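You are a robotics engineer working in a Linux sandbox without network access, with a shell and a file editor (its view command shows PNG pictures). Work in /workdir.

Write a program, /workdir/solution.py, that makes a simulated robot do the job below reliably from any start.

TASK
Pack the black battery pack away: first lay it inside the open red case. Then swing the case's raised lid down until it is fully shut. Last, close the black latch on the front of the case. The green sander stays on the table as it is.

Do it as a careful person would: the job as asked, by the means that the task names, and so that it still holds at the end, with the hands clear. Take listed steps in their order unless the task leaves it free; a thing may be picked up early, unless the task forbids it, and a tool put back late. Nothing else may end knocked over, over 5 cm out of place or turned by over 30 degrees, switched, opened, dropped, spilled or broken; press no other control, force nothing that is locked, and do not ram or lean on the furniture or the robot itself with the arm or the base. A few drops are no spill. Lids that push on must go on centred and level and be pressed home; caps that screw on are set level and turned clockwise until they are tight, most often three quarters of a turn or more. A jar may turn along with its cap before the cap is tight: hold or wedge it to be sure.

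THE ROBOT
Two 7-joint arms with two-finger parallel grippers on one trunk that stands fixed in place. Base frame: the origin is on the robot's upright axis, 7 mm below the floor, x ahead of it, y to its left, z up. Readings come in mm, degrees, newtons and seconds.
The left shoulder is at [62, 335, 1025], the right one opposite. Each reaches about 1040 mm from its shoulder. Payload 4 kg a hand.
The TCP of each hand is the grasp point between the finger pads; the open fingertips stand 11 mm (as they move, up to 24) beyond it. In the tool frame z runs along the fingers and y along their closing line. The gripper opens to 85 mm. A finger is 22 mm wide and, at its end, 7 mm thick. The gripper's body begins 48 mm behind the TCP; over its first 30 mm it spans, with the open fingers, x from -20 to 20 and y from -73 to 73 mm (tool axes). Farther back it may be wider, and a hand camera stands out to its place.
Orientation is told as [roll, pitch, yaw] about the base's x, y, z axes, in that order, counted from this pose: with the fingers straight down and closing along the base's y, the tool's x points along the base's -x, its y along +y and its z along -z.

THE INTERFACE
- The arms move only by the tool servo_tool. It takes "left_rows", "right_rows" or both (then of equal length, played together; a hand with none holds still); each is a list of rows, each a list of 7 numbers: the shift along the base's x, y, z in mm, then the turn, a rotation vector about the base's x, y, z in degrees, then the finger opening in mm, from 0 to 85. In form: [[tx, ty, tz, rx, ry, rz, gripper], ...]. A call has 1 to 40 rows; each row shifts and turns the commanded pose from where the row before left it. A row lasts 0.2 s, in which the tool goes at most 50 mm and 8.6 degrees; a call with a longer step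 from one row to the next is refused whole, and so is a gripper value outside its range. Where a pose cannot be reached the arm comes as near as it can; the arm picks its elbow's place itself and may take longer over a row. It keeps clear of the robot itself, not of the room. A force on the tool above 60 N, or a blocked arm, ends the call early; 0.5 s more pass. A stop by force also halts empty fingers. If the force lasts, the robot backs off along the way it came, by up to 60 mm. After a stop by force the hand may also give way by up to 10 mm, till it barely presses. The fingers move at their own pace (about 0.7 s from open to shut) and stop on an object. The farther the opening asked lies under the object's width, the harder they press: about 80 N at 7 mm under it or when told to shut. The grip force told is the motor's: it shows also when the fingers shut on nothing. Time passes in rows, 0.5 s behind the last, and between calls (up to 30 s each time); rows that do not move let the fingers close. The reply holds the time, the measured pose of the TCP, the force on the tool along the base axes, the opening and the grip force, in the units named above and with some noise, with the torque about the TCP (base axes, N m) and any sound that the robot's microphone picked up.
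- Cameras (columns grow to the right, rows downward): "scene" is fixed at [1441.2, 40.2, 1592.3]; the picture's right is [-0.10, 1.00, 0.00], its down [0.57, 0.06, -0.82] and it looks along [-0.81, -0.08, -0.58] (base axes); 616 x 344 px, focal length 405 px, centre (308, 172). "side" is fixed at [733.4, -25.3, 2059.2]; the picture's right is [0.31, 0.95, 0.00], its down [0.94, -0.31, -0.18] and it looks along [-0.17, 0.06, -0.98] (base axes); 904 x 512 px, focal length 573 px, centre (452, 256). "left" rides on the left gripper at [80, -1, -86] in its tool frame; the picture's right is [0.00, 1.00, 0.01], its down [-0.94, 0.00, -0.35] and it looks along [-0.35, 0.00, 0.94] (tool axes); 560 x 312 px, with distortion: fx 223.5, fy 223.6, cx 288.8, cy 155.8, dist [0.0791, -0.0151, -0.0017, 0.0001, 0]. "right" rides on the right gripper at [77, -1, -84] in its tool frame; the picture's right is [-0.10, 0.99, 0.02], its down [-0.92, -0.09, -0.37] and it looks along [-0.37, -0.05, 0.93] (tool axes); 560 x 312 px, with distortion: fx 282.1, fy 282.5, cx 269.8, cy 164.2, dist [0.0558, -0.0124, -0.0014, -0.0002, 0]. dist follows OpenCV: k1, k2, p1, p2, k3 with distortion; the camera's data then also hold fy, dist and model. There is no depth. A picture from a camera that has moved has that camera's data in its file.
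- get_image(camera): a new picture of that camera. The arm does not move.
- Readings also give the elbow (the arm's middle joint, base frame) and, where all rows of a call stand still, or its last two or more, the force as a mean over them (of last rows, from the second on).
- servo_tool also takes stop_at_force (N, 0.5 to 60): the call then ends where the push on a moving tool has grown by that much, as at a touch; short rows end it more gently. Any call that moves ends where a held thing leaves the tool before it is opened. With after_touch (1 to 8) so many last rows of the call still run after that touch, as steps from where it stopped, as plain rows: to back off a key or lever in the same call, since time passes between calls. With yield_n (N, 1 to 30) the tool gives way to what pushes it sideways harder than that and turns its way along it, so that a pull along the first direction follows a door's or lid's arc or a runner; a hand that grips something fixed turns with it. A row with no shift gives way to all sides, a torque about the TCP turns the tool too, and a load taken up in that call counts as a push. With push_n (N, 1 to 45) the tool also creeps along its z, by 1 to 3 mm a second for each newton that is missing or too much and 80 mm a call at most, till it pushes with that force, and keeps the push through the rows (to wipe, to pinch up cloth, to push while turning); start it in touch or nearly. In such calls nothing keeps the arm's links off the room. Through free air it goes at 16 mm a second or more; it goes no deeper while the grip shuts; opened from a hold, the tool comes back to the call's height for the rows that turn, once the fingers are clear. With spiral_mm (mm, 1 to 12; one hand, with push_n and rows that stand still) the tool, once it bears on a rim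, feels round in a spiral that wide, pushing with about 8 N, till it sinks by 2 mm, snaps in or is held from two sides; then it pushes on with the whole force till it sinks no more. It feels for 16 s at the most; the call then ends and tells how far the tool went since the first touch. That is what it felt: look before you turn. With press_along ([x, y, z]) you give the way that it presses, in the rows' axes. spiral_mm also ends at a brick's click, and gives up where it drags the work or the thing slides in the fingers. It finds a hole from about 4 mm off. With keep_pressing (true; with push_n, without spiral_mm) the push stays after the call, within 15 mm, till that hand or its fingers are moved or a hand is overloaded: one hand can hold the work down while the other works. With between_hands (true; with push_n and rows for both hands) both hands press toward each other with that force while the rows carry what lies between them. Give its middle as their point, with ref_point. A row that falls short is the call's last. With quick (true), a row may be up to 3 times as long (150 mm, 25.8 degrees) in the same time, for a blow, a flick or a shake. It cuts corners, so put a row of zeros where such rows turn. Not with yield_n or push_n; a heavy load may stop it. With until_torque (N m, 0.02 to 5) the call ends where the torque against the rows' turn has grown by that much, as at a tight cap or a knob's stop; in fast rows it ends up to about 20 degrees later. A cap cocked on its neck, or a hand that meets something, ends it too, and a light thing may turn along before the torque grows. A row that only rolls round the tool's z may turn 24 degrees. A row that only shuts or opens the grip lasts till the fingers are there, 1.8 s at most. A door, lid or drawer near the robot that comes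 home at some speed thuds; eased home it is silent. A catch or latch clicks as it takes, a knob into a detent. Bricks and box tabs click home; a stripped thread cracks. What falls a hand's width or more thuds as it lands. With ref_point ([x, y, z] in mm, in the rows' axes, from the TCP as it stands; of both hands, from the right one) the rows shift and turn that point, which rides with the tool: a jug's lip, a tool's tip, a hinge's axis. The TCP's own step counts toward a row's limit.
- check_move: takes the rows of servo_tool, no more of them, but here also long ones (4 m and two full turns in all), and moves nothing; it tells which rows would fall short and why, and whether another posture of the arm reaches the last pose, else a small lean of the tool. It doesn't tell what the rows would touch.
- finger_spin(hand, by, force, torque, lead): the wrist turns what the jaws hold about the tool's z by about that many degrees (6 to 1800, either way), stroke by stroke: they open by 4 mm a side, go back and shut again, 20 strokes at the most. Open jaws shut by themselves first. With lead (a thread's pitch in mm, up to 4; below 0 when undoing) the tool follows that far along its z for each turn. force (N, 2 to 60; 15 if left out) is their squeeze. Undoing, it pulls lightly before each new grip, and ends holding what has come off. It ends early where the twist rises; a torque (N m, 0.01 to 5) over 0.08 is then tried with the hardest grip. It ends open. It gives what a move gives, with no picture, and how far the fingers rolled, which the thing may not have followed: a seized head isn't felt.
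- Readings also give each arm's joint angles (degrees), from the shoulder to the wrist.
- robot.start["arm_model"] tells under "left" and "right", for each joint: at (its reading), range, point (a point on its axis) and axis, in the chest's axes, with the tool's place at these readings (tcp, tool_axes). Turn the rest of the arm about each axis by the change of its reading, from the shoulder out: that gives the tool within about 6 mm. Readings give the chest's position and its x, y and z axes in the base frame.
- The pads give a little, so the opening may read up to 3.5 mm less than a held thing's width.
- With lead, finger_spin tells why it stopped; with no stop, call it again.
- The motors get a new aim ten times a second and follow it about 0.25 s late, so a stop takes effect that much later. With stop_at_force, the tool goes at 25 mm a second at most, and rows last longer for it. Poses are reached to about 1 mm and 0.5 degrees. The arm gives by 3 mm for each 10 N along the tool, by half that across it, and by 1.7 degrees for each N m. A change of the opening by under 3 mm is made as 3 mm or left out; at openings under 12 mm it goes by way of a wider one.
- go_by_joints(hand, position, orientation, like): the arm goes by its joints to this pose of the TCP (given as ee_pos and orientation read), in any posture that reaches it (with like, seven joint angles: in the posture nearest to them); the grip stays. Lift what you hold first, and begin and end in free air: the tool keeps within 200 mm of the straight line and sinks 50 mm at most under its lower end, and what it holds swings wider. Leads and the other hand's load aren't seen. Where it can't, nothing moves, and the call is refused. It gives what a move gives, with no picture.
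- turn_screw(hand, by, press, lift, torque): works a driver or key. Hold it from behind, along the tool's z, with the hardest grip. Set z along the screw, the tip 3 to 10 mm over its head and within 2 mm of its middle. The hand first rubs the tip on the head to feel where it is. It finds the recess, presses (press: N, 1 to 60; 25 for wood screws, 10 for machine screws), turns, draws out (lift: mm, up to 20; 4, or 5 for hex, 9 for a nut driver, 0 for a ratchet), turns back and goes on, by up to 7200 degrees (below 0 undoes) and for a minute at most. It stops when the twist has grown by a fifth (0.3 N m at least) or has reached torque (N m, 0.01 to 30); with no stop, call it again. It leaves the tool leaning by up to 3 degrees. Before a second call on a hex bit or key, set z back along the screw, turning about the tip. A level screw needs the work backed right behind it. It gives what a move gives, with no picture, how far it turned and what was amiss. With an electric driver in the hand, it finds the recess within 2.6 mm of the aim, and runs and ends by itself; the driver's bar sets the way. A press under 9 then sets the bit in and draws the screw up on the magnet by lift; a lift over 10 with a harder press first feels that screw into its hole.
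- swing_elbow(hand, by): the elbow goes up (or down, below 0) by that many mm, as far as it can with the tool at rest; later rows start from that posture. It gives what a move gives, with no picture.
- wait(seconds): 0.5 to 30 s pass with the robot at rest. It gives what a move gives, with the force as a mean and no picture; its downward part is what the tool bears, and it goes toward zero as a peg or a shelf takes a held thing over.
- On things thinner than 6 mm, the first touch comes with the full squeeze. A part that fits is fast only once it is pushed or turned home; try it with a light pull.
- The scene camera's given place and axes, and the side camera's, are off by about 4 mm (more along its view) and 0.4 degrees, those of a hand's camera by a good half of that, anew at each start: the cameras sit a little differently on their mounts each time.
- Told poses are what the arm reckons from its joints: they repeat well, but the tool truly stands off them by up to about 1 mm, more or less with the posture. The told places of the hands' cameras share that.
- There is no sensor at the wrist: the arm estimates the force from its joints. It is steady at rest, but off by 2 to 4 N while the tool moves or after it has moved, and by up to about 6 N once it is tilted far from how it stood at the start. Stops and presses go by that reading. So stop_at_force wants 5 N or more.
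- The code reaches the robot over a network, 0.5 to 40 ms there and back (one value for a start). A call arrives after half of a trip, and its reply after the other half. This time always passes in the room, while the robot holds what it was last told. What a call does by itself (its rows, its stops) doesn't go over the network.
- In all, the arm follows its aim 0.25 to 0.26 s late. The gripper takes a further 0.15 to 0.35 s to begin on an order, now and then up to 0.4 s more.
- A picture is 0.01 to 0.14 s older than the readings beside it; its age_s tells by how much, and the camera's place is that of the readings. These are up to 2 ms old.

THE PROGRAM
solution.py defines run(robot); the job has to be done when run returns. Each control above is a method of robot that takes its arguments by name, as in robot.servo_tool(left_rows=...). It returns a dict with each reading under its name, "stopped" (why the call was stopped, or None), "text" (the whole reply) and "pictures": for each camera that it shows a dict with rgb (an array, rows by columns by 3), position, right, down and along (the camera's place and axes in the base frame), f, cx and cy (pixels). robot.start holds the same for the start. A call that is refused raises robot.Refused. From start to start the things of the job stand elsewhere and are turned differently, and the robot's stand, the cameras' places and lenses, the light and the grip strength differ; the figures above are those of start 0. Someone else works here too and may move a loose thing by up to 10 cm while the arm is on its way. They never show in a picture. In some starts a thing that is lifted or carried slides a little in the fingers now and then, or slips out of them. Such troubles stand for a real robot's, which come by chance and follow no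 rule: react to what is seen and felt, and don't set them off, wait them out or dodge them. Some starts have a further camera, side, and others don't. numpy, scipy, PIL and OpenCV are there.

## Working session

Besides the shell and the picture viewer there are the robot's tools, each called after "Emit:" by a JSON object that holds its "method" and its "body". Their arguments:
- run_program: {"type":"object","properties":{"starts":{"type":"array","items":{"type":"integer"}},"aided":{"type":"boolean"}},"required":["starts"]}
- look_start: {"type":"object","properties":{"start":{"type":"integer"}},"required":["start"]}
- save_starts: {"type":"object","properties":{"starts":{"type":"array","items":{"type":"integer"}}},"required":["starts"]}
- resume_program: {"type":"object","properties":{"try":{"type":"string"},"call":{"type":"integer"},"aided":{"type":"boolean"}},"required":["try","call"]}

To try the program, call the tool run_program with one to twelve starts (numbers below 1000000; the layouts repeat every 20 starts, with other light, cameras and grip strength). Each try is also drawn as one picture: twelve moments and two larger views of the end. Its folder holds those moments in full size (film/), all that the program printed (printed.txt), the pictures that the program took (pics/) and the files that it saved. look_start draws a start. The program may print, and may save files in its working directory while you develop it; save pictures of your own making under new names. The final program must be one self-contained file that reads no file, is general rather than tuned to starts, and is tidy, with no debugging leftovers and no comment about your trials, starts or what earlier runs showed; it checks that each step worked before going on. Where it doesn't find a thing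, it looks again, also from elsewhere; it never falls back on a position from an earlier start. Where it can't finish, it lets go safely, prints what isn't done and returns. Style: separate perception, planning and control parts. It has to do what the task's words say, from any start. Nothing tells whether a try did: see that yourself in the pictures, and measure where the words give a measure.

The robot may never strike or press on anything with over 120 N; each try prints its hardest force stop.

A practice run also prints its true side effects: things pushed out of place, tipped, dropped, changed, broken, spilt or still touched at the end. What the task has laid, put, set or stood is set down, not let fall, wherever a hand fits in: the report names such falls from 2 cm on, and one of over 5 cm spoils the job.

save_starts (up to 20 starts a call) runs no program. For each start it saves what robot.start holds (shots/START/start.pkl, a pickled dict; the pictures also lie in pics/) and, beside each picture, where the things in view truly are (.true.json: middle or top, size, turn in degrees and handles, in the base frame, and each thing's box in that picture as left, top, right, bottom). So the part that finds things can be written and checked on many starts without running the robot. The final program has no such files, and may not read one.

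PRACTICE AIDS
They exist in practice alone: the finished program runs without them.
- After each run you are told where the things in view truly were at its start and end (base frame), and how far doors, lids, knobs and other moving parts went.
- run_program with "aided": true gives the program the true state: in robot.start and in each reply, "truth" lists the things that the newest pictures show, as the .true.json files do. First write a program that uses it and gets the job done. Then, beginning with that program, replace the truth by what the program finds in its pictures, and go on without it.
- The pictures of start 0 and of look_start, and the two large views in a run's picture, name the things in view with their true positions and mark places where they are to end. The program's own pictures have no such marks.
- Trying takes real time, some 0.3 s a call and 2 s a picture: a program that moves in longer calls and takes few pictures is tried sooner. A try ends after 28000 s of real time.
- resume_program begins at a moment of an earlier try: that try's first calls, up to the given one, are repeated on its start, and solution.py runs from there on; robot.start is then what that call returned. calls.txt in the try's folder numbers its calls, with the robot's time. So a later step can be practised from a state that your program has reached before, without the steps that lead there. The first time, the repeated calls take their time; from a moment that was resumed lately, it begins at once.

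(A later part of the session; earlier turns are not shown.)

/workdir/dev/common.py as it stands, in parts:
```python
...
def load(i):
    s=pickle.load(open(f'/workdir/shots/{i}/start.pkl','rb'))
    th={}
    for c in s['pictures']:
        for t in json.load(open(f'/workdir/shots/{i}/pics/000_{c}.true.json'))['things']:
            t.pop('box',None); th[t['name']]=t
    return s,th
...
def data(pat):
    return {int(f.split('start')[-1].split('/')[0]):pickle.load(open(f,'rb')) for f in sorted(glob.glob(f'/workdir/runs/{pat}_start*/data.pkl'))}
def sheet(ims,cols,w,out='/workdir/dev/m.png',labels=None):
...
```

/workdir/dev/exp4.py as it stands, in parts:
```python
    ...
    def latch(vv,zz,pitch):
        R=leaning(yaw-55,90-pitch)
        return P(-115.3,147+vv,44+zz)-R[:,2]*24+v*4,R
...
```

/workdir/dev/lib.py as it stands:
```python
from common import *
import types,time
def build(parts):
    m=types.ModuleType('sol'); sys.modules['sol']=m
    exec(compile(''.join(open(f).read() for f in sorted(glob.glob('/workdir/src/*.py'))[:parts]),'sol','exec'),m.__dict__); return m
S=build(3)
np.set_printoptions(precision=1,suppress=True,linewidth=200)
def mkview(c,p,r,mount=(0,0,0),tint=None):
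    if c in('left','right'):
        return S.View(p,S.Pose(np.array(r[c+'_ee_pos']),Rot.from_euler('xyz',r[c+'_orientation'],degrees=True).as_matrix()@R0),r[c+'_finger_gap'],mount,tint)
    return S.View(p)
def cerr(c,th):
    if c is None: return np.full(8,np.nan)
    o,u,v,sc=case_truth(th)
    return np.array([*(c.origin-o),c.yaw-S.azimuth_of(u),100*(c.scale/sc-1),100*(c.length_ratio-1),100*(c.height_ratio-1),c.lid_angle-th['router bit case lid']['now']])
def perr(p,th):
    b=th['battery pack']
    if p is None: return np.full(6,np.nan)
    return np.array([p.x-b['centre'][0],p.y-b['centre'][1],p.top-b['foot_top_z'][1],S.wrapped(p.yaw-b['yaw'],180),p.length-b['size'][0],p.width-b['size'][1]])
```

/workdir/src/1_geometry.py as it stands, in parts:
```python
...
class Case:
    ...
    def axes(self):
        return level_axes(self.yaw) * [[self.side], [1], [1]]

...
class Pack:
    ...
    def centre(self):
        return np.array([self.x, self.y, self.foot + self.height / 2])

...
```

Emit:
{"method": "run_program", "body": {"starts": [22,30,31,32,34,35,36,38]}}

```text
start 22: the program ran to its end; ended at 133 s after 76 calls; force stops 0; side effects: none; picture: runs/009_start22/film.png
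truly, at the start (base frame, mm): battery pack middle [387.0, -159.0, 800.0], turned 3.0 degrees; red router bit case top [868.0, 29.0, 781.0], turned 173.0 degrees; router bit case lid middle [840.0, -185.0, 975.0], turned to 105.0 degrees (shut 0.0, open 105.0); router bit case latch middle [771.0, 213.0, 824.0], turned to 80.0 degrees (shut 0.0, open 80.0)
truly, at the end (base frame, mm): battery pack middle [806.0, 66.0, 806.0], turned -19.0 degrees; red router bit case top [871.0, 26.0, 781.0], turned 174.0 degrees; router bit case lid middle [870.0, 27.0, 879.0], turned to -0.0 degrees (shut 0.0, open 105.0); router bit case latch middle [770.0, 191.0, 840.0], turned to 0.0 degrees (shut 0.0, open 80.0); detail sander pad middle [637.0, 84.0, 819.0], turned to 0.0 degrees (shut 0.0, open 360.0); detail sander switch middle [571.0, 28.0, 843.0], turned to -0.0 degrees (shut 0.0, open 36.0); detail sander middle [540.0, -1.0, 806.0], turned -49.0 degrees; router bit case middle [874.0, 51.0, 809.0], turned 174.0 degrees; timber batten middle [1016.0, -228.0, 785.0], turned 168.0 degrees
truly, parts that move: router bit case lid turns from 0 (shut) to 105 (open) degrees: 105 at the start, -0 to 105 on the way, -0 at the end; router bit case latch turns from 0 (shut) to 80 (open) degrees: 80 at the start, -0 to 80 on the way, 0 at the end; detail sander pad turns from 0 (shut) to 360 (open) degrees: 0 at the start, 0 to 0 on the way, 0 at the end; detail sander switch turns from 0 (shut) to 36 (open) degrees: -0 at the start, -0 to -0 on the way, -0 at the end
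The battery pack is in the case, the lid is shut and the latch is closed.

start 30: the program ran to its end; ended at 125 s after 70 calls; force stops 0; side effects: none; picture: runs/009_start30/film.png
truly, at the start (base frame, mm): battery pack middle [399.0, -69.0, 741.0], turned -71.0 degrees; red router bit case top [843.0, 49.0, 724.0], turned 169.0 degrees; router bit case lid middle [805.0, -147.0, 902.0], turned to 105.0 degrees (shut 0.0, open 105.0); router bit case latch middle [764.0, 224.0, 763.0], turned to 80.0 degrees (shut 0.0, open 80.0)
truly, at the end (base frame, mm): battery pack middle [768.0, 92.0, 747.0], turned -17.0 degrees; red router bit case top [845.0, 45.0, 724.0], turned 170.0 degrees; router bit case lid middle [845.0, 45.0, 813.0], turned to -0.0 degrees (shut 0.0, open 105.0); router bit case latch middle [760.0, 201.0, 777.0], turned to -0.0 degrees (shut 0.0, open 80.0); detail sander pad middle [646.0, 112.0, 758.0], turned to 0.2 degrees (shut 0.0, open 360.0); detail sander switch middle [582.0, 65.0, 781.0], turned to -0.0 degrees (shut 0.0, open 36.0); detail sander middle [552.0, 39.0, 747.0], turned -52.0 degrees; router bit case middle [849.0, 67.0, 750.0], turned 170.0 degrees; timber batten middle [976.0, -199.0, 727.0], turned 165.0 degrees; timber stud middle [1034.0, -272.0, 766.0], turned -9.0 degrees
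truly, parts that move: router bit case lid turns from 0 (shut) to 105 (open) degrees: 105 at the start, -0 to 105 on the way, -0 at the end; router bit case latch turns from 0 (shut) to 80 (open) degrees: 80 at the start, -0 to 80 on the way, -0 at the end; detail sander pad turns from 0 (shut) to 360 (open) degrees: 0 at the start, 0 to 0.2 on the way, 0.2 at the end; detail sander switch turns from 0 (shut) to 36 (open) degrees: -0 at the start, -0 to -0 on the way, -0 at the end
The battery pack is in the case, the lid is shut and the latch is closed.

start 31: the program ran to its end; ended at 109 s after 57 calls; force stops 0; side effects: none; picture: runs/009_start31/film.png
truly, at the start (base frame, mm): battery pack middle [341.0, -82.0, 733.0], turned 116.0 degrees; red router bit case top [794.0, 16.0, 716.0], turned 171.0 degrees; router bit case lid middle [763.0, -177.0, 891.0], turned to 105.0 degrees (shut 0.0, open 105.0); router bit case latch middle [712.0, 186.0, 755.0], turned to 80.0 degrees (shut 0.0, open 80.0)
truly, at the end (base frame, mm): battery pack middle [724.0, 60.0, 739.0], turned 158.0 degrees; red router bit case top [794.0, 17.0, 716.0], turned 171.0 degrees; router bit case lid middle [794.0, 17.0, 804.0], turned to -0.0 degrees (shut 0.0, open 105.0); router bit case latch middle [709.0, 169.0, 769.0], turned to 0.0 degrees (shut 0.0, open 80.0); detail sander pad middle [592.0, 87.0, 750.0], turned to -0.0 degrees (shut 0.0, open 360.0); detail sander switch middle [529.0, 41.0, 772.0], turned to -0.0 degrees (shut 0.0, open 36.0); detail sander middle [500.0, 16.0, 739.0], turned -53.0 degrees; router bit case middle [798.0, 39.0, 741.0], turned 171.0 degrees; timber batten middle [916.0, -217.0, 720.0], turned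 165.0 degrees; timber stud middle [978.0, -293.0, 755.0], turned -9.0 degrees
truly, parts that move: router bit case lid turns from 0 (shut) to 105 (open) degrees: 105 at the start, -0 to 105 on the way, -0 at the end; router bit case latch turns from 0 (shut) to 80 (open) degrees: 80 at the start, 0 to 80 on the way, 0 at the end; detail sander pad turns from 0 (shut) to 360 (open) degrees: -0 at the start, -0 to -0 on the way, -0 at the end; detail sander switch turns from 0 (shut) to 36 (open) degrees: -0 at the start, -0 to -0 on the way, -0 at the end
The battery pack is in the case, the lid is shut and the latch is closed.

start 32: the program ran to its end; ended at 120 s after 60 calls; force stops 0; side effects: none; picture: runs/009_start32/film.png
truly, at the start (base frame, mm): battery pack middle [342.0, -136.0, 748.0], turned -110.0 degrees; red router bit case top [794.0, -32.0, 730.0], turned 166.0 degrees; router bit case lid middle [745.0, -226.0, 909.0], turned to 105.0 degrees (shut 0.0, open 105.0); router bit case latch middle [726.0, 147.0, 770.0], turned to 80.0 degrees (shut 0.0, open 80.0); detail sander switch middle [520.0, -8.0, 787.0], turned to -0.0 degrees (shut 0.0, open 36.0); detail sander pad middle [586.0, 38.0, 765.0], turned to -0.0 degrees (shut 0.0, open 360.0)
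truly, at the end (base frame, mm): battery pack middle [728.0, 15.0, 753.0], turned -24.0 degrees; red router bit case top [796.0, -36.0, 730.0], turned 167.0 degrees; router bit case lid middle [796.0, -35.0, 820.0], turned to -0.0 degrees (shut 0.0, open 105.0); router bit case latch middle [721.0, 126.0, 784.0], turned to 0.0 degrees (shut 0.0, open 80.0); detail sander pad middle [586.0, 38.0, 765.0], turned to -0.0 degrees (shut 0.0, open 360.0); detail sander switch middle [520.0, -8.0, 787.0], turned to -0.0 degrees (shut 0.0, open 36.0); detail sander middle [490.0, -33.0, 753.0], turned -54.0 degrees; router bit case middle [801.0, -13.0, 756.0], turned 167.0 degrees; timber batten middle [911.0, -278.0, 734.0], turned 164.0 degrees; timber stud middle [968.0, -356.0, 772.0], turned -10.0 degrees
truly, parts that move: router bit case lid turns from 0 (shut) to 105 (open) degrees: 105 at the start, -0 to 105 on the way, -0 at the end; router bit case latch turns from 0 (shut) to 80 (open) degrees: 80 at the start, -0 to 80 on the way, 0 at the end; detail sander switch turns from 0 (shut) to 36 (open) degrees: -0 at the start, -0 to -0 on the way, -0 at the end; detail sander pad turns from 0 (shut) to 360 (open) degrees: -0 at the start, -0 to -0 on the way, -0 at the end
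The battery pack is in the case, the lid is shut and the latch is closed.

start 34: the program ran to its end; ended at 138 s after 74 calls; force stops 0; side effects: none; picture: runs/009_start34/film.png
truly, at the start (base frame, mm): battery pack middle [383.0, -112.0, 759.0], turned 62.0 degrees; red router bit case top [841.0, -30.0, 742.0], turned 167.0 degrees; router bit case lid middle [796.0, -228.0, 923.0], turned to 105.0 degrees (shut 0.0, open 105.0); router bit case latch middle [767.0, 151.0, 782.0], turned to 80.0 degrees (shut 0.0, open 80.0)
truly, at the end (base frame, mm): battery pack middle [771.0, 18.0, 765.0], turned 157.0 degrees; red router bit case top [843.0, -30.0, 742.0], turned 168.0 degrees; router bit case lid middle [843.0, -29.0, 833.0], turned to -0.0 degrees (shut 0.0, open 105.0); router bit case latch middle [762.0, 133.0, 796.0], turned to 0.0 degrees (shut 0.0, open 80.0); detail sander pad middle [639.0, 28.0, 777.0], turned to -0.0 degrees (shut 0.0, open 360.0); detail sander switch middle [572.0, -17.0, 800.0], turned to -0.0 degrees (shut 0.0, open 36.0); detail sander middle [540.0, -41.0, 765.0], turned -55.0 degrees; router bit case middle [848.0, -7.0, 768.0], turned 168.0 degrees; timber batten middle [959.0, -304.0, 745.0], turned 162.0 degrees
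truly, parts that move: router bit case lid turns from 0 (shut) to 105 (open) degrees: 105 at the start, -0 to 105 on the way, -0 at the end; router bit case latch turns from 0 (shut) to 80 (open) degrees: 80 at the start, -0 to 80 on the way, 0 at the end; detail sander pad turns from 0 (shut) to 360 (open) degrees: 0 at the start, 0 to 0 on the way, -0 at the end; detail sander switch turns from 0 (shut) to 36 (open) degrees: -0 at the start, -0 to -0 on the way, -0 at the end
The battery pack is in the case, the lid is shut and the latch is closed.

start 35: the program ran to its end; ended at 156 s after 85 calls; force stops 0; side effects: none; picture: runs/009_start35/film.png
truly, at the start (base frame, mm): battery pack middle [401.0, -116.0, 805.0], turned -37.0 degrees; red router bit case top [848.0, 48.0, 786.0], turned 167.0 degrees; router bit case lid middle [799.0, -162.0, 979.0], turned to 105.0 degrees (shut 0.0, open 105.0); router bit case latch middle [771.0, 241.0, 829.0], turned to 80.0 degrees (shut 0.0, open 80.0)
truly, at the end (base frame, mm): battery pack middle [779.0, 98.0, 811.0], turned -17.0 degrees; red router bit case top [853.0, 45.0, 786.0], turned 168.0 degrees; router bit case lid middle [852.0, 45.0, 883.0], turned to -0.0 degrees (shut 0.0, open 105.0); router bit case latch middle [769.0, 218.0, 844.0], turned to -0.0 degrees (shut 0.0, open 80.0); detail sander pad middle [629.0, 99.0, 823.0], turned to 0.0 degrees (shut 0.0, open 360.0); detail sander switch middle [563.0, 43.0, 848.0], turned to -0.0 degrees (shut 0.0, open 36.0); detail sander middle [534.0, 13.0, 811.0], turned -48.0 degrees; router bit case middle [858.0, 69.0, 814.0], turned 168.0 degrees; timber batten middle [1011.0, -206.0, 790.0], turned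 169.0 degrees
truly, parts that move: router bit case lid turns from 0 (shut) to 105 (open) degrees: 105 at the start, -0 to 105 on the way, -0 at the end; router bit case latch turns from 0 (shut) to 80 (open) degrees: 80 at the start, -0 to 80 on the way, -0 at the end; detail sander pad turns from 0 (shut) to 360 (open) degrees: 0 at the start, 0 to 0 on the way, 0 at the end; detail sander switch turns from 0 (shut) to 36 (open) degrees: -0 at the start, -0 to -0 on the way, -0 at the end
The battery pack is in the case, the lid is shut and the latch is closed.

start 36: the program ran to its end; ended at 114 s after 59 calls; force stops 0; side effects: none; picture: runs/009_start36/film.png
truly, at the start (base frame, mm): battery pack middle [374.0, -135.0, 723.0], turned 83.0 degrees; red router bit case top [795.0, -13.0, 706.0], turned 165.0 degrees; router bit case lid middle [744.0, -201.0, 880.0], turned to 105.0 degrees (shut 0.0, open 105.0); router bit case latch middle [732.0, 163.0, 745.0], turned to 80.0 degrees (shut 0.0, open 80.0); detail sander switch middle [536.0, 1.0, 762.0], turned to -0.0 degrees (shut 0.0, open 36.0); detail sander pad middle [598.0, 48.0, 740.0], turned to -0.0 degrees (shut 0.0, open 360.0)
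truly, at the end (base frame, mm): battery pack middle [731.0, 37.0, 729.0], turned 157.0 degrees; red router bit case top [796.0, -13.0, 706.0], turned 165.0 degrees; router bit case lid middle [795.0, -13.0, 794.0], turned to -0.0 degrees (shut 0.0, open 105.0); router bit case latch middle [727.0, 146.0, 759.0], turned to 0.0 degrees (shut 0.0, open 80.0); detail sander pad middle [598.0, 48.0, 740.0], turned to -0.0 degrees (shut 0.0, open 360.0); detail sander switch middle [536.0, 1.0, 762.0], turned to -0.0 degrees (shut 0.0, open 36.0); detail sander middle [507.0, -24.0, 729.0], turned -52.0 degrees; router bit case middle [801.0, 8.0, 731.0], turned 165.0 degrees; timber batten middle [924.0, -249.0, 710.0], turned 166.0 degrees
truly, parts that move: router bit case lid turns from 0 (shut) to 105 (open) degrees: 105 at the start, -0 to 105 on the way, -0 at the end; router bit case latch turns from 0 (shut) to 80 (open) degrees: 80 at the start, -0 to 80 on the way, 0 at the end; detail sander switch turns from 0 (shut) to 36 (open) degrees: -0 at the start, -0 to -0 on the way, -0 at the end; detail sander pad turns from 0 (shut) to 360 (open) degrees: -0 at the start, -0 to -0 on the way, -0 at the end
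The battery pack is in the case, the lid is shut and the latch is closed.

start 38: the program ran to its end; ended at 123 s after 74 calls; force stops 0; side effects: none; picture: runs/009_start38/film.png
truly, at the start (base frame, mm): battery pack middle [362.0, -121.0, 783.0], turned 102.0 degrees; red router bit case top [815.0, -14.0, 765.0], turned 171.0 degrees; router bit case lid middle [782.0, -226.0, 956.0], turned to 105.0 degrees (shut 0.0, open 105.0); router bit case latch middle [724.0, 172.0, 807.0], turned to 80.0 degrees (shut 0.0, open 80.0); detail sander switch middle [536.0, 19.0, 826.0], turned to -0.0 degrees (shut 0.0, open 36.0)
truly, at the end (base frame, mm): battery pack middle [742.0, 26.0, 789.0], turned 158.0 degrees; red router bit case top [819.0, -20.0, 765.0], turned 173.0 degrees; router bit case lid middle [818.0, -20.0, 861.0], turned to -0.0 degrees (shut 0.0, open 105.0); router bit case latch middle [721.0, 145.0, 823.0], turned to 0.0 degrees (shut 0.0, open 80.0); detail sander pad middle [607.0, 67.0, 802.0], turned to 0.1 degrees (shut 0.0, open 360.0); detail sander switch middle [536.0, 19.0, 826.0], turned to -0.0 degrees (shut 0.0, open 36.0); detail sander middle [504.0, -8.0, 789.0], turned -54.0 degrees; router bit case middle [822.0, 4.0, 792.0], turned 173.0 degrees; timber batten middle [950.0, -279.0, 768.0], turned 163.0 degrees
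truly, parts that move: router bit case lid turns from 0 (shut) to 105 (open) degrees: 105 at the start, -0 to 105 on the way, -0 at the end; router bit case latch turns from 0 (shut) to 80 (open) degrees: 80 at the start, -0 to 80 on the way, 0 at the end; detail sander switch turns from 0 (shut) to 36 (open) degrees: -0 at the start, -0 to -0 on the way, -0 at the end; detail sander pad turns from 0 (shut) to 360 (open) degrees: -0.3 at the start, -0.3 to 0.1 on the way, 0.1 at the end
The battery pack is in the case, the lid is shut and the latch is closed.
```

```bash
cd /workdir && cat > dev/dig.py <<'E'
import sys,glob,re
for f in sorted(sum((glob.glob(f'/workdir/runs/{a}*/log.txt') for a in sys.argv[1:]),[])):
    out=[]; sq=0; fmax=0; lastz=None
    for l in open(f):
        l=re.sub(r'\s+',' ',l.strip()).replace('[ ','[')
        w=l.split(' ')[0].split('<')[0]
        nums=lambda s:[float(x) for x in s.split()]
        br=re.findall(r'\[([^\]]*)\]',l)
        if l.startswith('* plan_grasp'): g=l.split(' az ')[1]
        if 'None' in l or 'False' in l: out.append(l[2:].upper())
        if l.startswith('check') and 'short' in l: out.append('CHECKSHORT')
        if l.startswith('pic') and 'left' in l and ('locate_pack' in l or 'hover' in l): out.append('L' if 'locate_pack' in l else 'h')
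        if l.startswith('* find_latch') and 'None' not in l: out.append('latch(%s,%s)'%tuple(l.split(' ')[3:5]))
        if l.startswith('* track_case') and 'None' not in l and nums(br[0])[-1]<90: out.append('lid%.1f'%nums(br[0])[-1])
        if ' F [' not in l: continue
        p=nums(br[0]); F=nums(br[1]); J=nums(br[2]); n=sum(x*x for x in F)**.5
        if 'OUT-OF' in l: out.append(w+':OUT')
        if w=='go_astride' and '] 8' in l: out.append('[%s%s]'%(g.replace('overlap','ov').replace(' open ','/'),' STOP@%.0f'%(lastz-p[2]) if 'STOP' in l else ''))
        elif w=='set_down' and 'STOP' in l: out.append('down%.0f'%(lastz-p[2]))
        elif w=='set_down' and re.search(r'\] (8|16)',l): out.append('down-NOTOUCH')
        elif 'STOP' in l: out.append(w+':'+('LOST' if 'left the' in l or 'held' in l else 'stop'))
        if w=='squeeze_case': sq+=1; fmax=max(fmax,n)
        elif n>9: out.append(f'{w}:F{n:.0f}')
        for s in('thud','click'):
            if s in l: out.append(w[:7]+':'+s)
        if abs(J[5])>112 and w!='survey' or J[3]>141 or J[1]<5: out.append(f'{w}:J{J}')
        lastz=p[2]
    print(f.split('/')[-2],' '.join(out),f'squeeze {sq} {fmax:.0f}N')
E
python dev/dig.py 009
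```

```text
009_start22 L h [3 off 0 ov 39/66 STOP@33] h [3 off 24 ov 39/66 STOP@31] h [3 off -28 ov 39/66] down30 L swing_lid:stop swing_l:thud lid-0.0 lid0.0 latch(-118.8,81.5) squeeze:click lid-0.2 latch(-119.2,3.5) squeeze 6 29N
009_start30 L h h [-71 off 27 ov 32/63 STOP@40] h [-71 off 19 ov 26/62] down30 L swing_lid:stop swing_l:thud lid0.1 lid-0.0 latch(-109.2,80.2) work_latch:F11 squeeze:click lid-0.1 latch(-110.3,0.7) squeeze 5 23N
009_start31 L h h [-64 off 0 ov 38/61] down30 L swing_lid:stop swing_l:thud lid0.7 lid0.5 latch(-108.9,61.4) work_la:click lid0.4 latch(-107.1,0.3) squeeze 0 0N
009_start32 L h [-111 off 0 ov 38/63] down20 down0 L swing_lid:stop swing_l:thud lid0.6 lid0.5 latch(-109.8,79.5) squeeze:click lid0.5 latch(-111.4,0.4) squeeze 5 24N
009_start34 L h [-118 off 0 ov 38/63] carry:LOST L h [-117 off 0 ov 38/63] down9 down-0 L swing_lid:stop swing_l:thud lid0.2 lid-0.3 latch(-111.2,60.7) squeeze:click lid0.2 latch(-109.4,-0.2) squeeze 6 28N
009_start35 L h [-37 off 0 ov 39/66] carry:LOST L h [-36 off 0 ov 39/66] down27 L swing_lid:stop swing_l:thud lid4.5 press_lid:F21 lid3.3 press_lid:F23 lid-0.5 lid0.1 latch(-118.3,80.2) squeeze:click lid0.6 latch(-119.3,1.1) squeeze 6 20N
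009_start36 L h [-97 off 0 ov 37/61] down30 L swing_lid:stop swing_l:thud lid0.5 lid0.3 latch(-104.9,79.0) squeeze:click lid0.4 latch(-106.8,0.7) squeeze 5 24N
009_start38 L h h h [-78 off -29 ov 24/67 STOP@7] h [-78 off 4 ov 19/75] down30 L swing_lid:stop swing_l:thud shut_lid:J[16.0, 66.0, 71.0, 100.0, 66.0, -116.0, -48.0] lid-0.0 lid-0.0 latch(-115.4,81.5) squeeze:click lid-0.0 latch(-117.2,-0.4) squeeze 6 27N
```

```bash
cd /workdir && grep -E 'shut_lid|press_lid|track_case' runs/009_start35/log.txt | sed 's/<shut_lid//; s/  */ /g' | cut -c1-150 | tail -22; grep -E 'hover|astride|plan_grasp|measure_pack|grip' runs/009_start38/log.txt | sed 's/<pick//; s/  */ /g' | cut -c1-120; cd dev; python - <<'E'
from lib import *
D=data('009')
ims=[];lab=[]
for k,f in((35,lambda t:'shut_lid' in t),(38,lambda t:'pick' in t or t=='locate_pack<stow_pack'),(30,lambda t:'pick' in t)):
    for i,(tag,c,p,th,r) in enumerate(D[k]):
        if f(tag): ims.append(p['rgb']);lab.append(f'{k} {i} {tag}')
sheet(ims,4,440,labels=lab)
E
```

```text
swing_lid L 80.2 [695.8 173.8 897.6] F [-0.8 -1.3 1.5] gap 80.4 J [ -42 98 -90 118 157 50 -145] 6 STOP row 8 (left hand): the force on the tool change
swing_lid L 83.6 [673.3 177.8 892.6] F [ 2.3 -3.8 0.2] gap 80.0 J [ -44 100 -90 122 159 53 -145] thud 
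swing_lid L 84.9 [646. 185.7 928.1] F [ 1. -4.4 0.9] gap 80.0 J [ -46 95 -93 127 155 56 -148] 
shut_lid L 88.0 [709.3 342.1 967.6] F [-0.5 -6.9 0.6] gap 84.8 J [-49 63 -50 72 152 -54 -78] 
 pic 17 left update_case
 * track_case Case[848. 46.8 779.9 -12.6 104.1 99.6 96.7 4.5]
press_lid L 90.6 [727.1 182.5 968.1] F [ 0.5 -3.8 1.2] gap 0.0 J [ -12 40 -21 81 154 -35 -116] 
press_lid L 94.6 [728.8 181.2 918.4] F [-3.7 -1.8 20.2] gap 0.0 J [ -13 44 -23 85 150 -27 -109] 35 
press_lid L 96.9 [725.9 179.9 952.7] F [ 0.9 -4.1 1. ] gap 0.0 J [ -11 41 -19 81 153 -35 -115] 
press_lid L 97.8 [728.2 181.5 969.1] F [ 1.7 -4.8 0.4] gap 0.0 J [ -11 40 -19 80 153 -37 -115] 
shut_lid L 99.6 [701.1 341.8 970. ] F [ 1.7 -7.7 -0.3] gap 85.2 J [-49 59 -45 76 145 -53 -73] 
 pic 18 left update_case
 * track_case Case[850.5 46. 780.5 -12.9 104.2 99.6 96.7 3.3]
press_lid L 102.2 [730.5 181.2 962.7] F [-1. -3. 1.6] gap 0.0 J [ -11 40 -20 80 152 -36 -114] 
press_lid L 106.0 [731.9 181.3 918.6] F [-5.8 -4.1 22. ] gap 0.0 J [ -13 44 -23 83 152 -28 -109] 35 
press_lid L 108.1 [729.4 181.1 946.3] F [ 0.9 -3. -0.5] gap 0.0 J [ -11 42 -19 81 152 -35 -113] 
press_lid L 109.0 [730.6 181.1 964.3] F [-0.3 -3.7 -0.8] gap 0.0 J [ -10 40 -18 79 152 -37 -114] 
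shut_lid L 110.8 [705.9 341.1 971. ] F [ 2.3 -5.7 0.7] gap 85.2 J [-48 59 -44 75 144 -54 -72] 
 pic 19 left update_case
 * track_case Case[850.7 45.2 782. -13. 104.3 99.6 96.7 -0.5]
 * track_case Case[851.1 44.2 781.2 -13.5 104.3 99.6 96.7 0.1]
 * track_case Case[852.9 42.3 780.6 -12.2 104.2 99.6 96.7 0.6]
 * measure_pack Pack[ 358.8 -120.9 753.5 101.9 102.7 55. 48.6]
 * plan_grasp Grasp [ 362.2 -137. 785.8] az -78 off 16 overlap 39 open 64
hover_over L 18.8 [ 362.2 -137.5 897.5] F [ 1. -0.6 -0.4] gap 85.1 J [ 29 34 -32 103 15 25 13] 
hover_over L 20.1 [ 362.2 -136.8 856.6] F [ 1.1 -1.3 0.1] gap 85.1 J [ 32 37 -28 105 17 19 11] 
 pic 7 left hover_over
 * measure_pack Pack[351.8 -82.7 753.7 102.4 103.3 58.6 49.5]
 * plan_grasp Grasp [345.6 -54.5 796.1] az -78 off -29 overlap 29 open 68
hover_over L 22.4 [344.9 -54.3 858.5] F [ 0.8 -0.8 0.8] gap 85.1 J [ 20 31 -33 119 17 13 16] 
 pic 8 left hover_over
 * measure_pack Pack[354. -92. 753.6 102.1 102.6 57.3 49.4]
 * plan_grasp Grasp [ 360. -120.1 800.3] az -78 off 29 overlap 25 open 66
hover_over L 24.6 [ 360.4 -120.4 856.9] F [ 1.1 -1.5 -0.7] gap 85.1 J [ 30 36 -29 108 17 18 12] 
 pic 9 left hover_over
 * measure_pack Pack[352.9 -87.3 753.6 102.3 103.4 58.3 49. ]
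 * plan_grasp Grasp [346.7 -59. 801.2] az -78 off -29 overlap 24 open 67
go_astride L 28.3 [346.5 -58.9 838.5] F [ 1.3 -0.9 0. ] gap 67.1 J [ 24 34 -29 119 18 9 14] 
go_astride L 29.7 [346.1 -59.4 831.5] F [ 0.8 -0.5 0.4] gap 67.1 J [ 26 34 -27 120 18 7 14] 8 STOP row 4 (left hand): th
go_astride L 30.4 [346.6 -58.9 833.9] F [ 0.9 -0.7 0. ] gap 67.1 J [ 25 34 -28 120 18 8 14] 
 * plan_grasp Grasp [352.9 -87.3 805.9] az -78 off 0 overlap 19 open 75
hover_over L 32.5 [353.3 -87.6 857.2] F [ 0.6 -0.3 0.7] gap 85.1 J [ 26 33 -30 114 17 15 13] 
 pic 11 left hover_over
 * measure_pack Pack[353.6 -91.5 753.6 102.1 102.5 57.6 49.4]
 * plan_grasp Grasp [354.5 -95.5 806.3] az -78 off 4 overlap 19 open 75
go_astride L 34.4 [354.6 -95.8 838.3] F [ 1.1 -0.8 0.1] gap 75.2 J [ 28 36 -28 113 18 12 13] 
go_astride L 36.5 [354.3 -95.6 805. ] F [ 1.2 -0.7 1.6] gap 75.2 J [ 31 40 -24 114 19 7 12] 8 
grip L 38.5 [354.7 -95.6 805.7] F [ 1.7 -1.1 1.7] gap 57.2 J [ 31 40 -24 114 19 7 12] 
 * measure_pack Pack[739.8 33.5 759.6 156.4 101.8 55. 49. ]
```

View /workdir/dev/m.png

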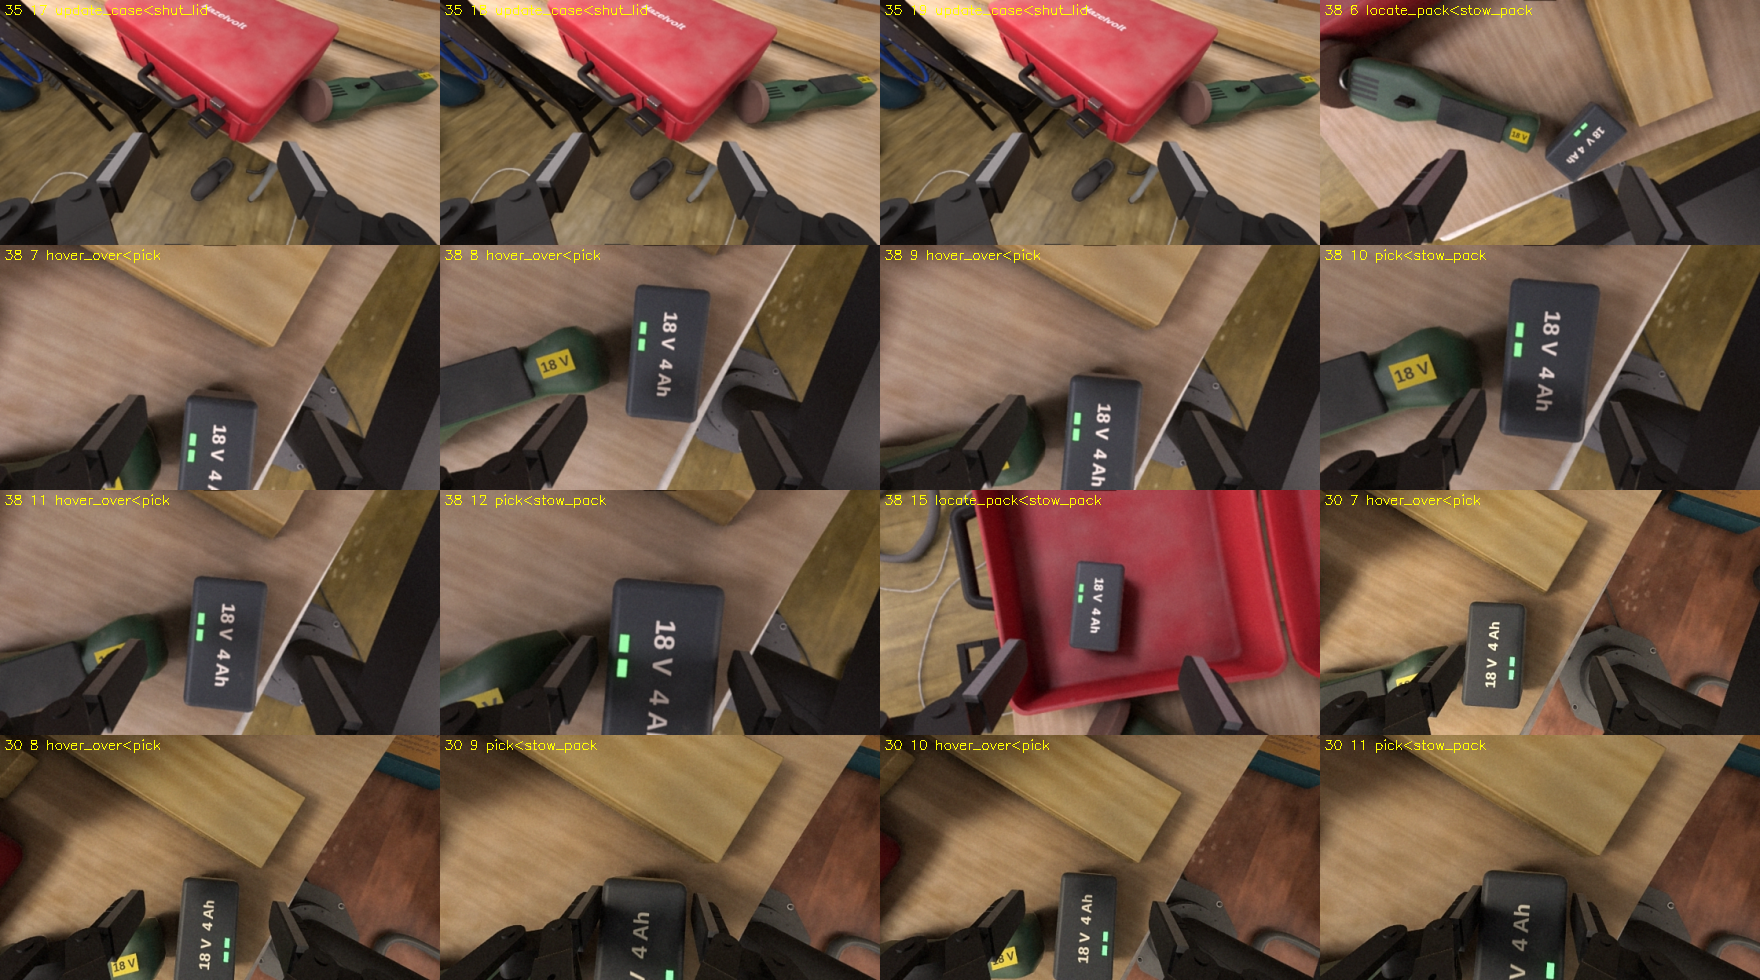

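```bash
cd /workdir && grep -E ' J \[' runs/009_start35/log.txt | sed -E 's/<[a-z_]*//; s/  */ /g; s/F \[[^]]*\] gap [0-9.]*//' | cut -c1-95 | sed -n '17,31p'; sed -n '15,26p' runs/009_start38/calls.txt | cut -c1-120; cat > solution.py <<'E'
def run(robot):
    def p(r): print(r['left_ee_pos'],r['left_wrist_force'],r['left_torque'],r['left_finger_gap'],r['stopped'])
    p(robot.start)
    for i in range(9):
        r=robot.servo_tool(left_rows=[[0,0,-3,0,0,0,67]]+[[0,0,0,0,0,0,67]]*2); p(r)
        if r['left_wrist_force'][2]>12: break
E
grep -h swing_lid runs/00[89]*/log.txt | grep ' J ' | awk '{k=(NR-1)%9; if(k==0||k==1||k==4) {sub(/.* J /,""); sub(/\].*/,"]"); gsub(/  */," "); printf "%s%s",$0,(k==4?"\n":" ")}}'
```

```text
grip L 44.7 [ 402.7 -116.9 810.5]  J [ 58 39 1 107 39 14 -58] 
carry L 46.3 [ 403.4 -116.3 907.9]  J [ 48 30 -13 102 33 30 -49] 
carry L 48.5 [445. 107.9 906.9]  J [ 29 16 -7 124 30 18 -44] 
carry L 52.9 [775.2 100.2 905.9]  J [ 9 52 -19 59 21 46 -11] 
carry L 54.5 [775.3 101.7 847.4]  J [ 10 56 -18 63 22 39 -13] 
set_down L 57.7 [776. 102.4 820.3]  J [ 10 58 -17 63 22 37 -13] 8 STOP row 14 (left hand): the 
set_down L 58.9 [776.1 102.4 820.5]  J [ 10 58 -17 63 22 37 -13] 
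set_down L 60.6 [775. 102.3 891. ]  J [ 10 53 -18 59 20 46 -11] 
locate_pack L 61.9 [726.4 104.8 963.3]  J [ 9 40 -18 75 20 38 -15] 
swing_lid L 64.0 [ 622.4 80.8 1089.8]  J [ -1 16 -28 103 16 12 -9] 
swing_lid L 68.5 [ 529.2 -118.7 1108.1]  J [ 37 31 -40 101 104 65 -105] 
swing_lid L 70.2 [ 584.2 -130.2 1084.7]  J [ 34 36 -38 96 109 61 -104] 
swing_lid L 72.3 [ 619.1 -138.9 1072.7]  J [ 33 40 -36 92 111 58 -103] 8 
swing_lid L 77.2 [701.8 167. 917.6]  J [ -41 95 -91 117 155 50 -146] 
swing_lid L 78.1 [697.7 173.2 903.7]  J [ -42 97 -90 117 157 50 -145] 
15 24.6 s servo_tool
16 24.6 s get_image
17 28.3 s servo_tool
18 29.7 s servo_tool
19 30.4 s servo_tool
20 30.4 s get_image
21 31.3 s servo_tool
22 31.4 s check_move
23 32.5 s servo_tool
24 32.5 s get_image
25 34.4 s servo_tool
26 36.5 s servo_tool
[ 34 15 7 98 19 18 -26] [ 89 41 45 80 52 38 -80] [ 49 57 57 124 22 -68 -128]
[26 21 -4 89 4 19 -4] [ 96 43 57 83 37 22 -67] [ 32 49 30 110 30 -57 -112]
[ 40 22 1 112 8 -4 -9] [ 99 39 33 103 -85 -33 55] [ 12 57 -12 119 17 -64 -69]
[ 29 18 0 98 22 14 -26] [ 96 44 56 87 47 25 -80] [ 43 55 47 119 23 -67 -121]
[ 20 23 -5 110 7 -2 -5] [ 80 37 25 105 -78 -37 52] [ -6 58 -17 117 20 -60 -66]
[ 58 22 32 116 44 -7 -55] [ 88 40 28 101 -90 -40 58] [ 10 57 -6 124 11 -71 -73]
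[ 40 20 9 112 -5 -2 1] [ 94 40 35 100 -92 -34 60] [ 9 55 -9 121 14 -65 -72]
[ 38 23 9 103 -1 5 -3] [ 87 41 32 93 -97 -34 69] [ 3 55 -18 114 12 -56 -65]
[ -1 16 -28 103 16 12 -9] [ 37 31 -40 101 104 65 -105] [ -41 95 -91 117 155 50 -146]
[ 31 23 2 115 5 -8 -5] [ 88 39 27 108 -77 -38 46] [ 3 60 -12 119 20 -66 -69]
[ 50 17 18 105 21 11 -30] [ 95 42 40 86 63 38 -95] [ 60 70 66 126 18 -77 -140]
```

Emit:
{"method": "resume_program", "body": {"try": "009_start38", "call": 17}}

```text
start 38: the program ran to its end; ended at 34 s after 5 calls; force stops 0; side effects: detail sander is still touched; picture: runs/010_start38/film.png
truly, at the start (base frame, mm): battery pack middle [362.0, -121.0, 783.0], turned 102.0 degrees; red router bit case top [815.0, -14.0, 765.0], turned 171.0 degrees; router bit case lid middle [782.0, -226.0, 956.0], turned to 105.0 degrees (shut 0.0, open 105.0); router bit case latch middle [724.0, 172.0, 807.0], turned to 80.0 degrees (shut 0.0, open 80.0); detail sander switch middle [536.0, 19.0, 826.0], turned to -0.0 degrees (shut 0.0, open 36.0)
truly, at the end (base frame, mm): battery pack middle [354.0, -91.0, 783.0], turned 102.0 degrees; red router bit case top [815.0, -14.0, 765.0], turned 171.0 degrees; router bit case lid middle [782.0, -226.0, 956.0], turned to 105.0 degrees (shut 0.0, open 105.0); router bit case latch middle [724.0, 172.0, 807.0], turned to 80.0 degrees (shut 0.0, open 80.0); detail sander middle [504.0, -8.0, 789.0], turned -54.0 degrees; detail sander switch middle [537.0, 19.0, 826.0], turned to -0.0 degrees (shut 0.0, open 36.0); detail sander pad middle [607.0, 67.0, 802.0], turned to -0.0 degrees (shut 0.0, open 360.0)
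truly, parts that move: router bit case lid turns from 0 (shut) to 105 (open) degrees: 105 at the start, 105 to 105 on the way, 105 at the end; router bit case latch turns from 0 (shut) to 80 (open) degrees: 80 at the start, 80 to 80 on the way, 80 at the end; detail sander switch turns from 0 (shut) to 36 (open) degrees: -0 at the start, -0 to -0 on the way, -0 at the end; detail sander pad turns from 0 (shut) to 360 (open) degrees: -0.3 at the start, -0.3 to -0 on the way, -0 at the end
[346.5, -58.9, 838.4] [1.3, -0.9, 0.0] [0.14, 0.19, -0.09] 67.1 None
[346.3, -58.8, 835.0] [1.1, -1.1, 0.9] [0.29, 0.15, -0.06] 67.1 None
[346.3, -58.6, 832.0] [1.2, -1.0, 1.0] [0.34, 0.26, -0.03] 67.1 None
[346.6, -59.1, 831.5] [0.6, -1.0, 5.4] [0.38, 0.12, 0.0] 67.7 None
[347.1, -59.7, 831.0] [-0.6, -0.5, 9.2] [0.3, 0.03, 0.05] 67.7 None
[348.8, -59.5, 830.6] [-0.1, 0.7, 13.8] [0.18, -0.3, 0.11] 68.0 None
```

```bash
cd /workdir/dev && python - <<'E'
from lib import *
rows=[]
def add(k,p,r,c):
    v=mkview(c,p,r); A=v.axes@v.tool.axes; pos=(v.position-v.tool.point)@v.tool.axes
    top=np.degrees(np.arctan(v.centre[1]/v.focal[1])); pitch=np.degrees(np.arctan2(-A[2,0],A[2,2]))
    rows.append([k,*pos,pitch,np.degrees(np.arcsin(A[2,1])),np.degrees(np.arcsin(A[1,1])),v.focal[0],top-pitch])
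for i in range(20):
    s,th=load(i)
    for c in('left','right'): add(i,s['pictures'][c],s,c)
for k,d in data('00[679]').items():
    for tag,c,p,th,r in d:
        if tag=='start' and c in('left','right'):
            add(k,p,r,c)
            if c=='left' and k in(35,26): print(np.array(rows[-1]))
R=np.array(rows); print(R.min(0),R.mean(0),R.max(0),sep='\n')
E
```

```text
[ 26.   77.6  -5.1 -80.5  22.7   1.8  -0.7 265.5   6.1]
[ 35.   78.1  -0.8 -81.1  30.    2.4   3.7 221.    4. ]
[  0.   73.   -5.7 -86.7  20.4  -4.   -6.  211.8  -0.3]
[ 19.4  79.4   0.6 -83.3  25.7   0.2  -0.  246.3   6.5]
[ 39.   85.4   6.1 -79.5  30.3   3.9   6.  286.9  14. ]
```

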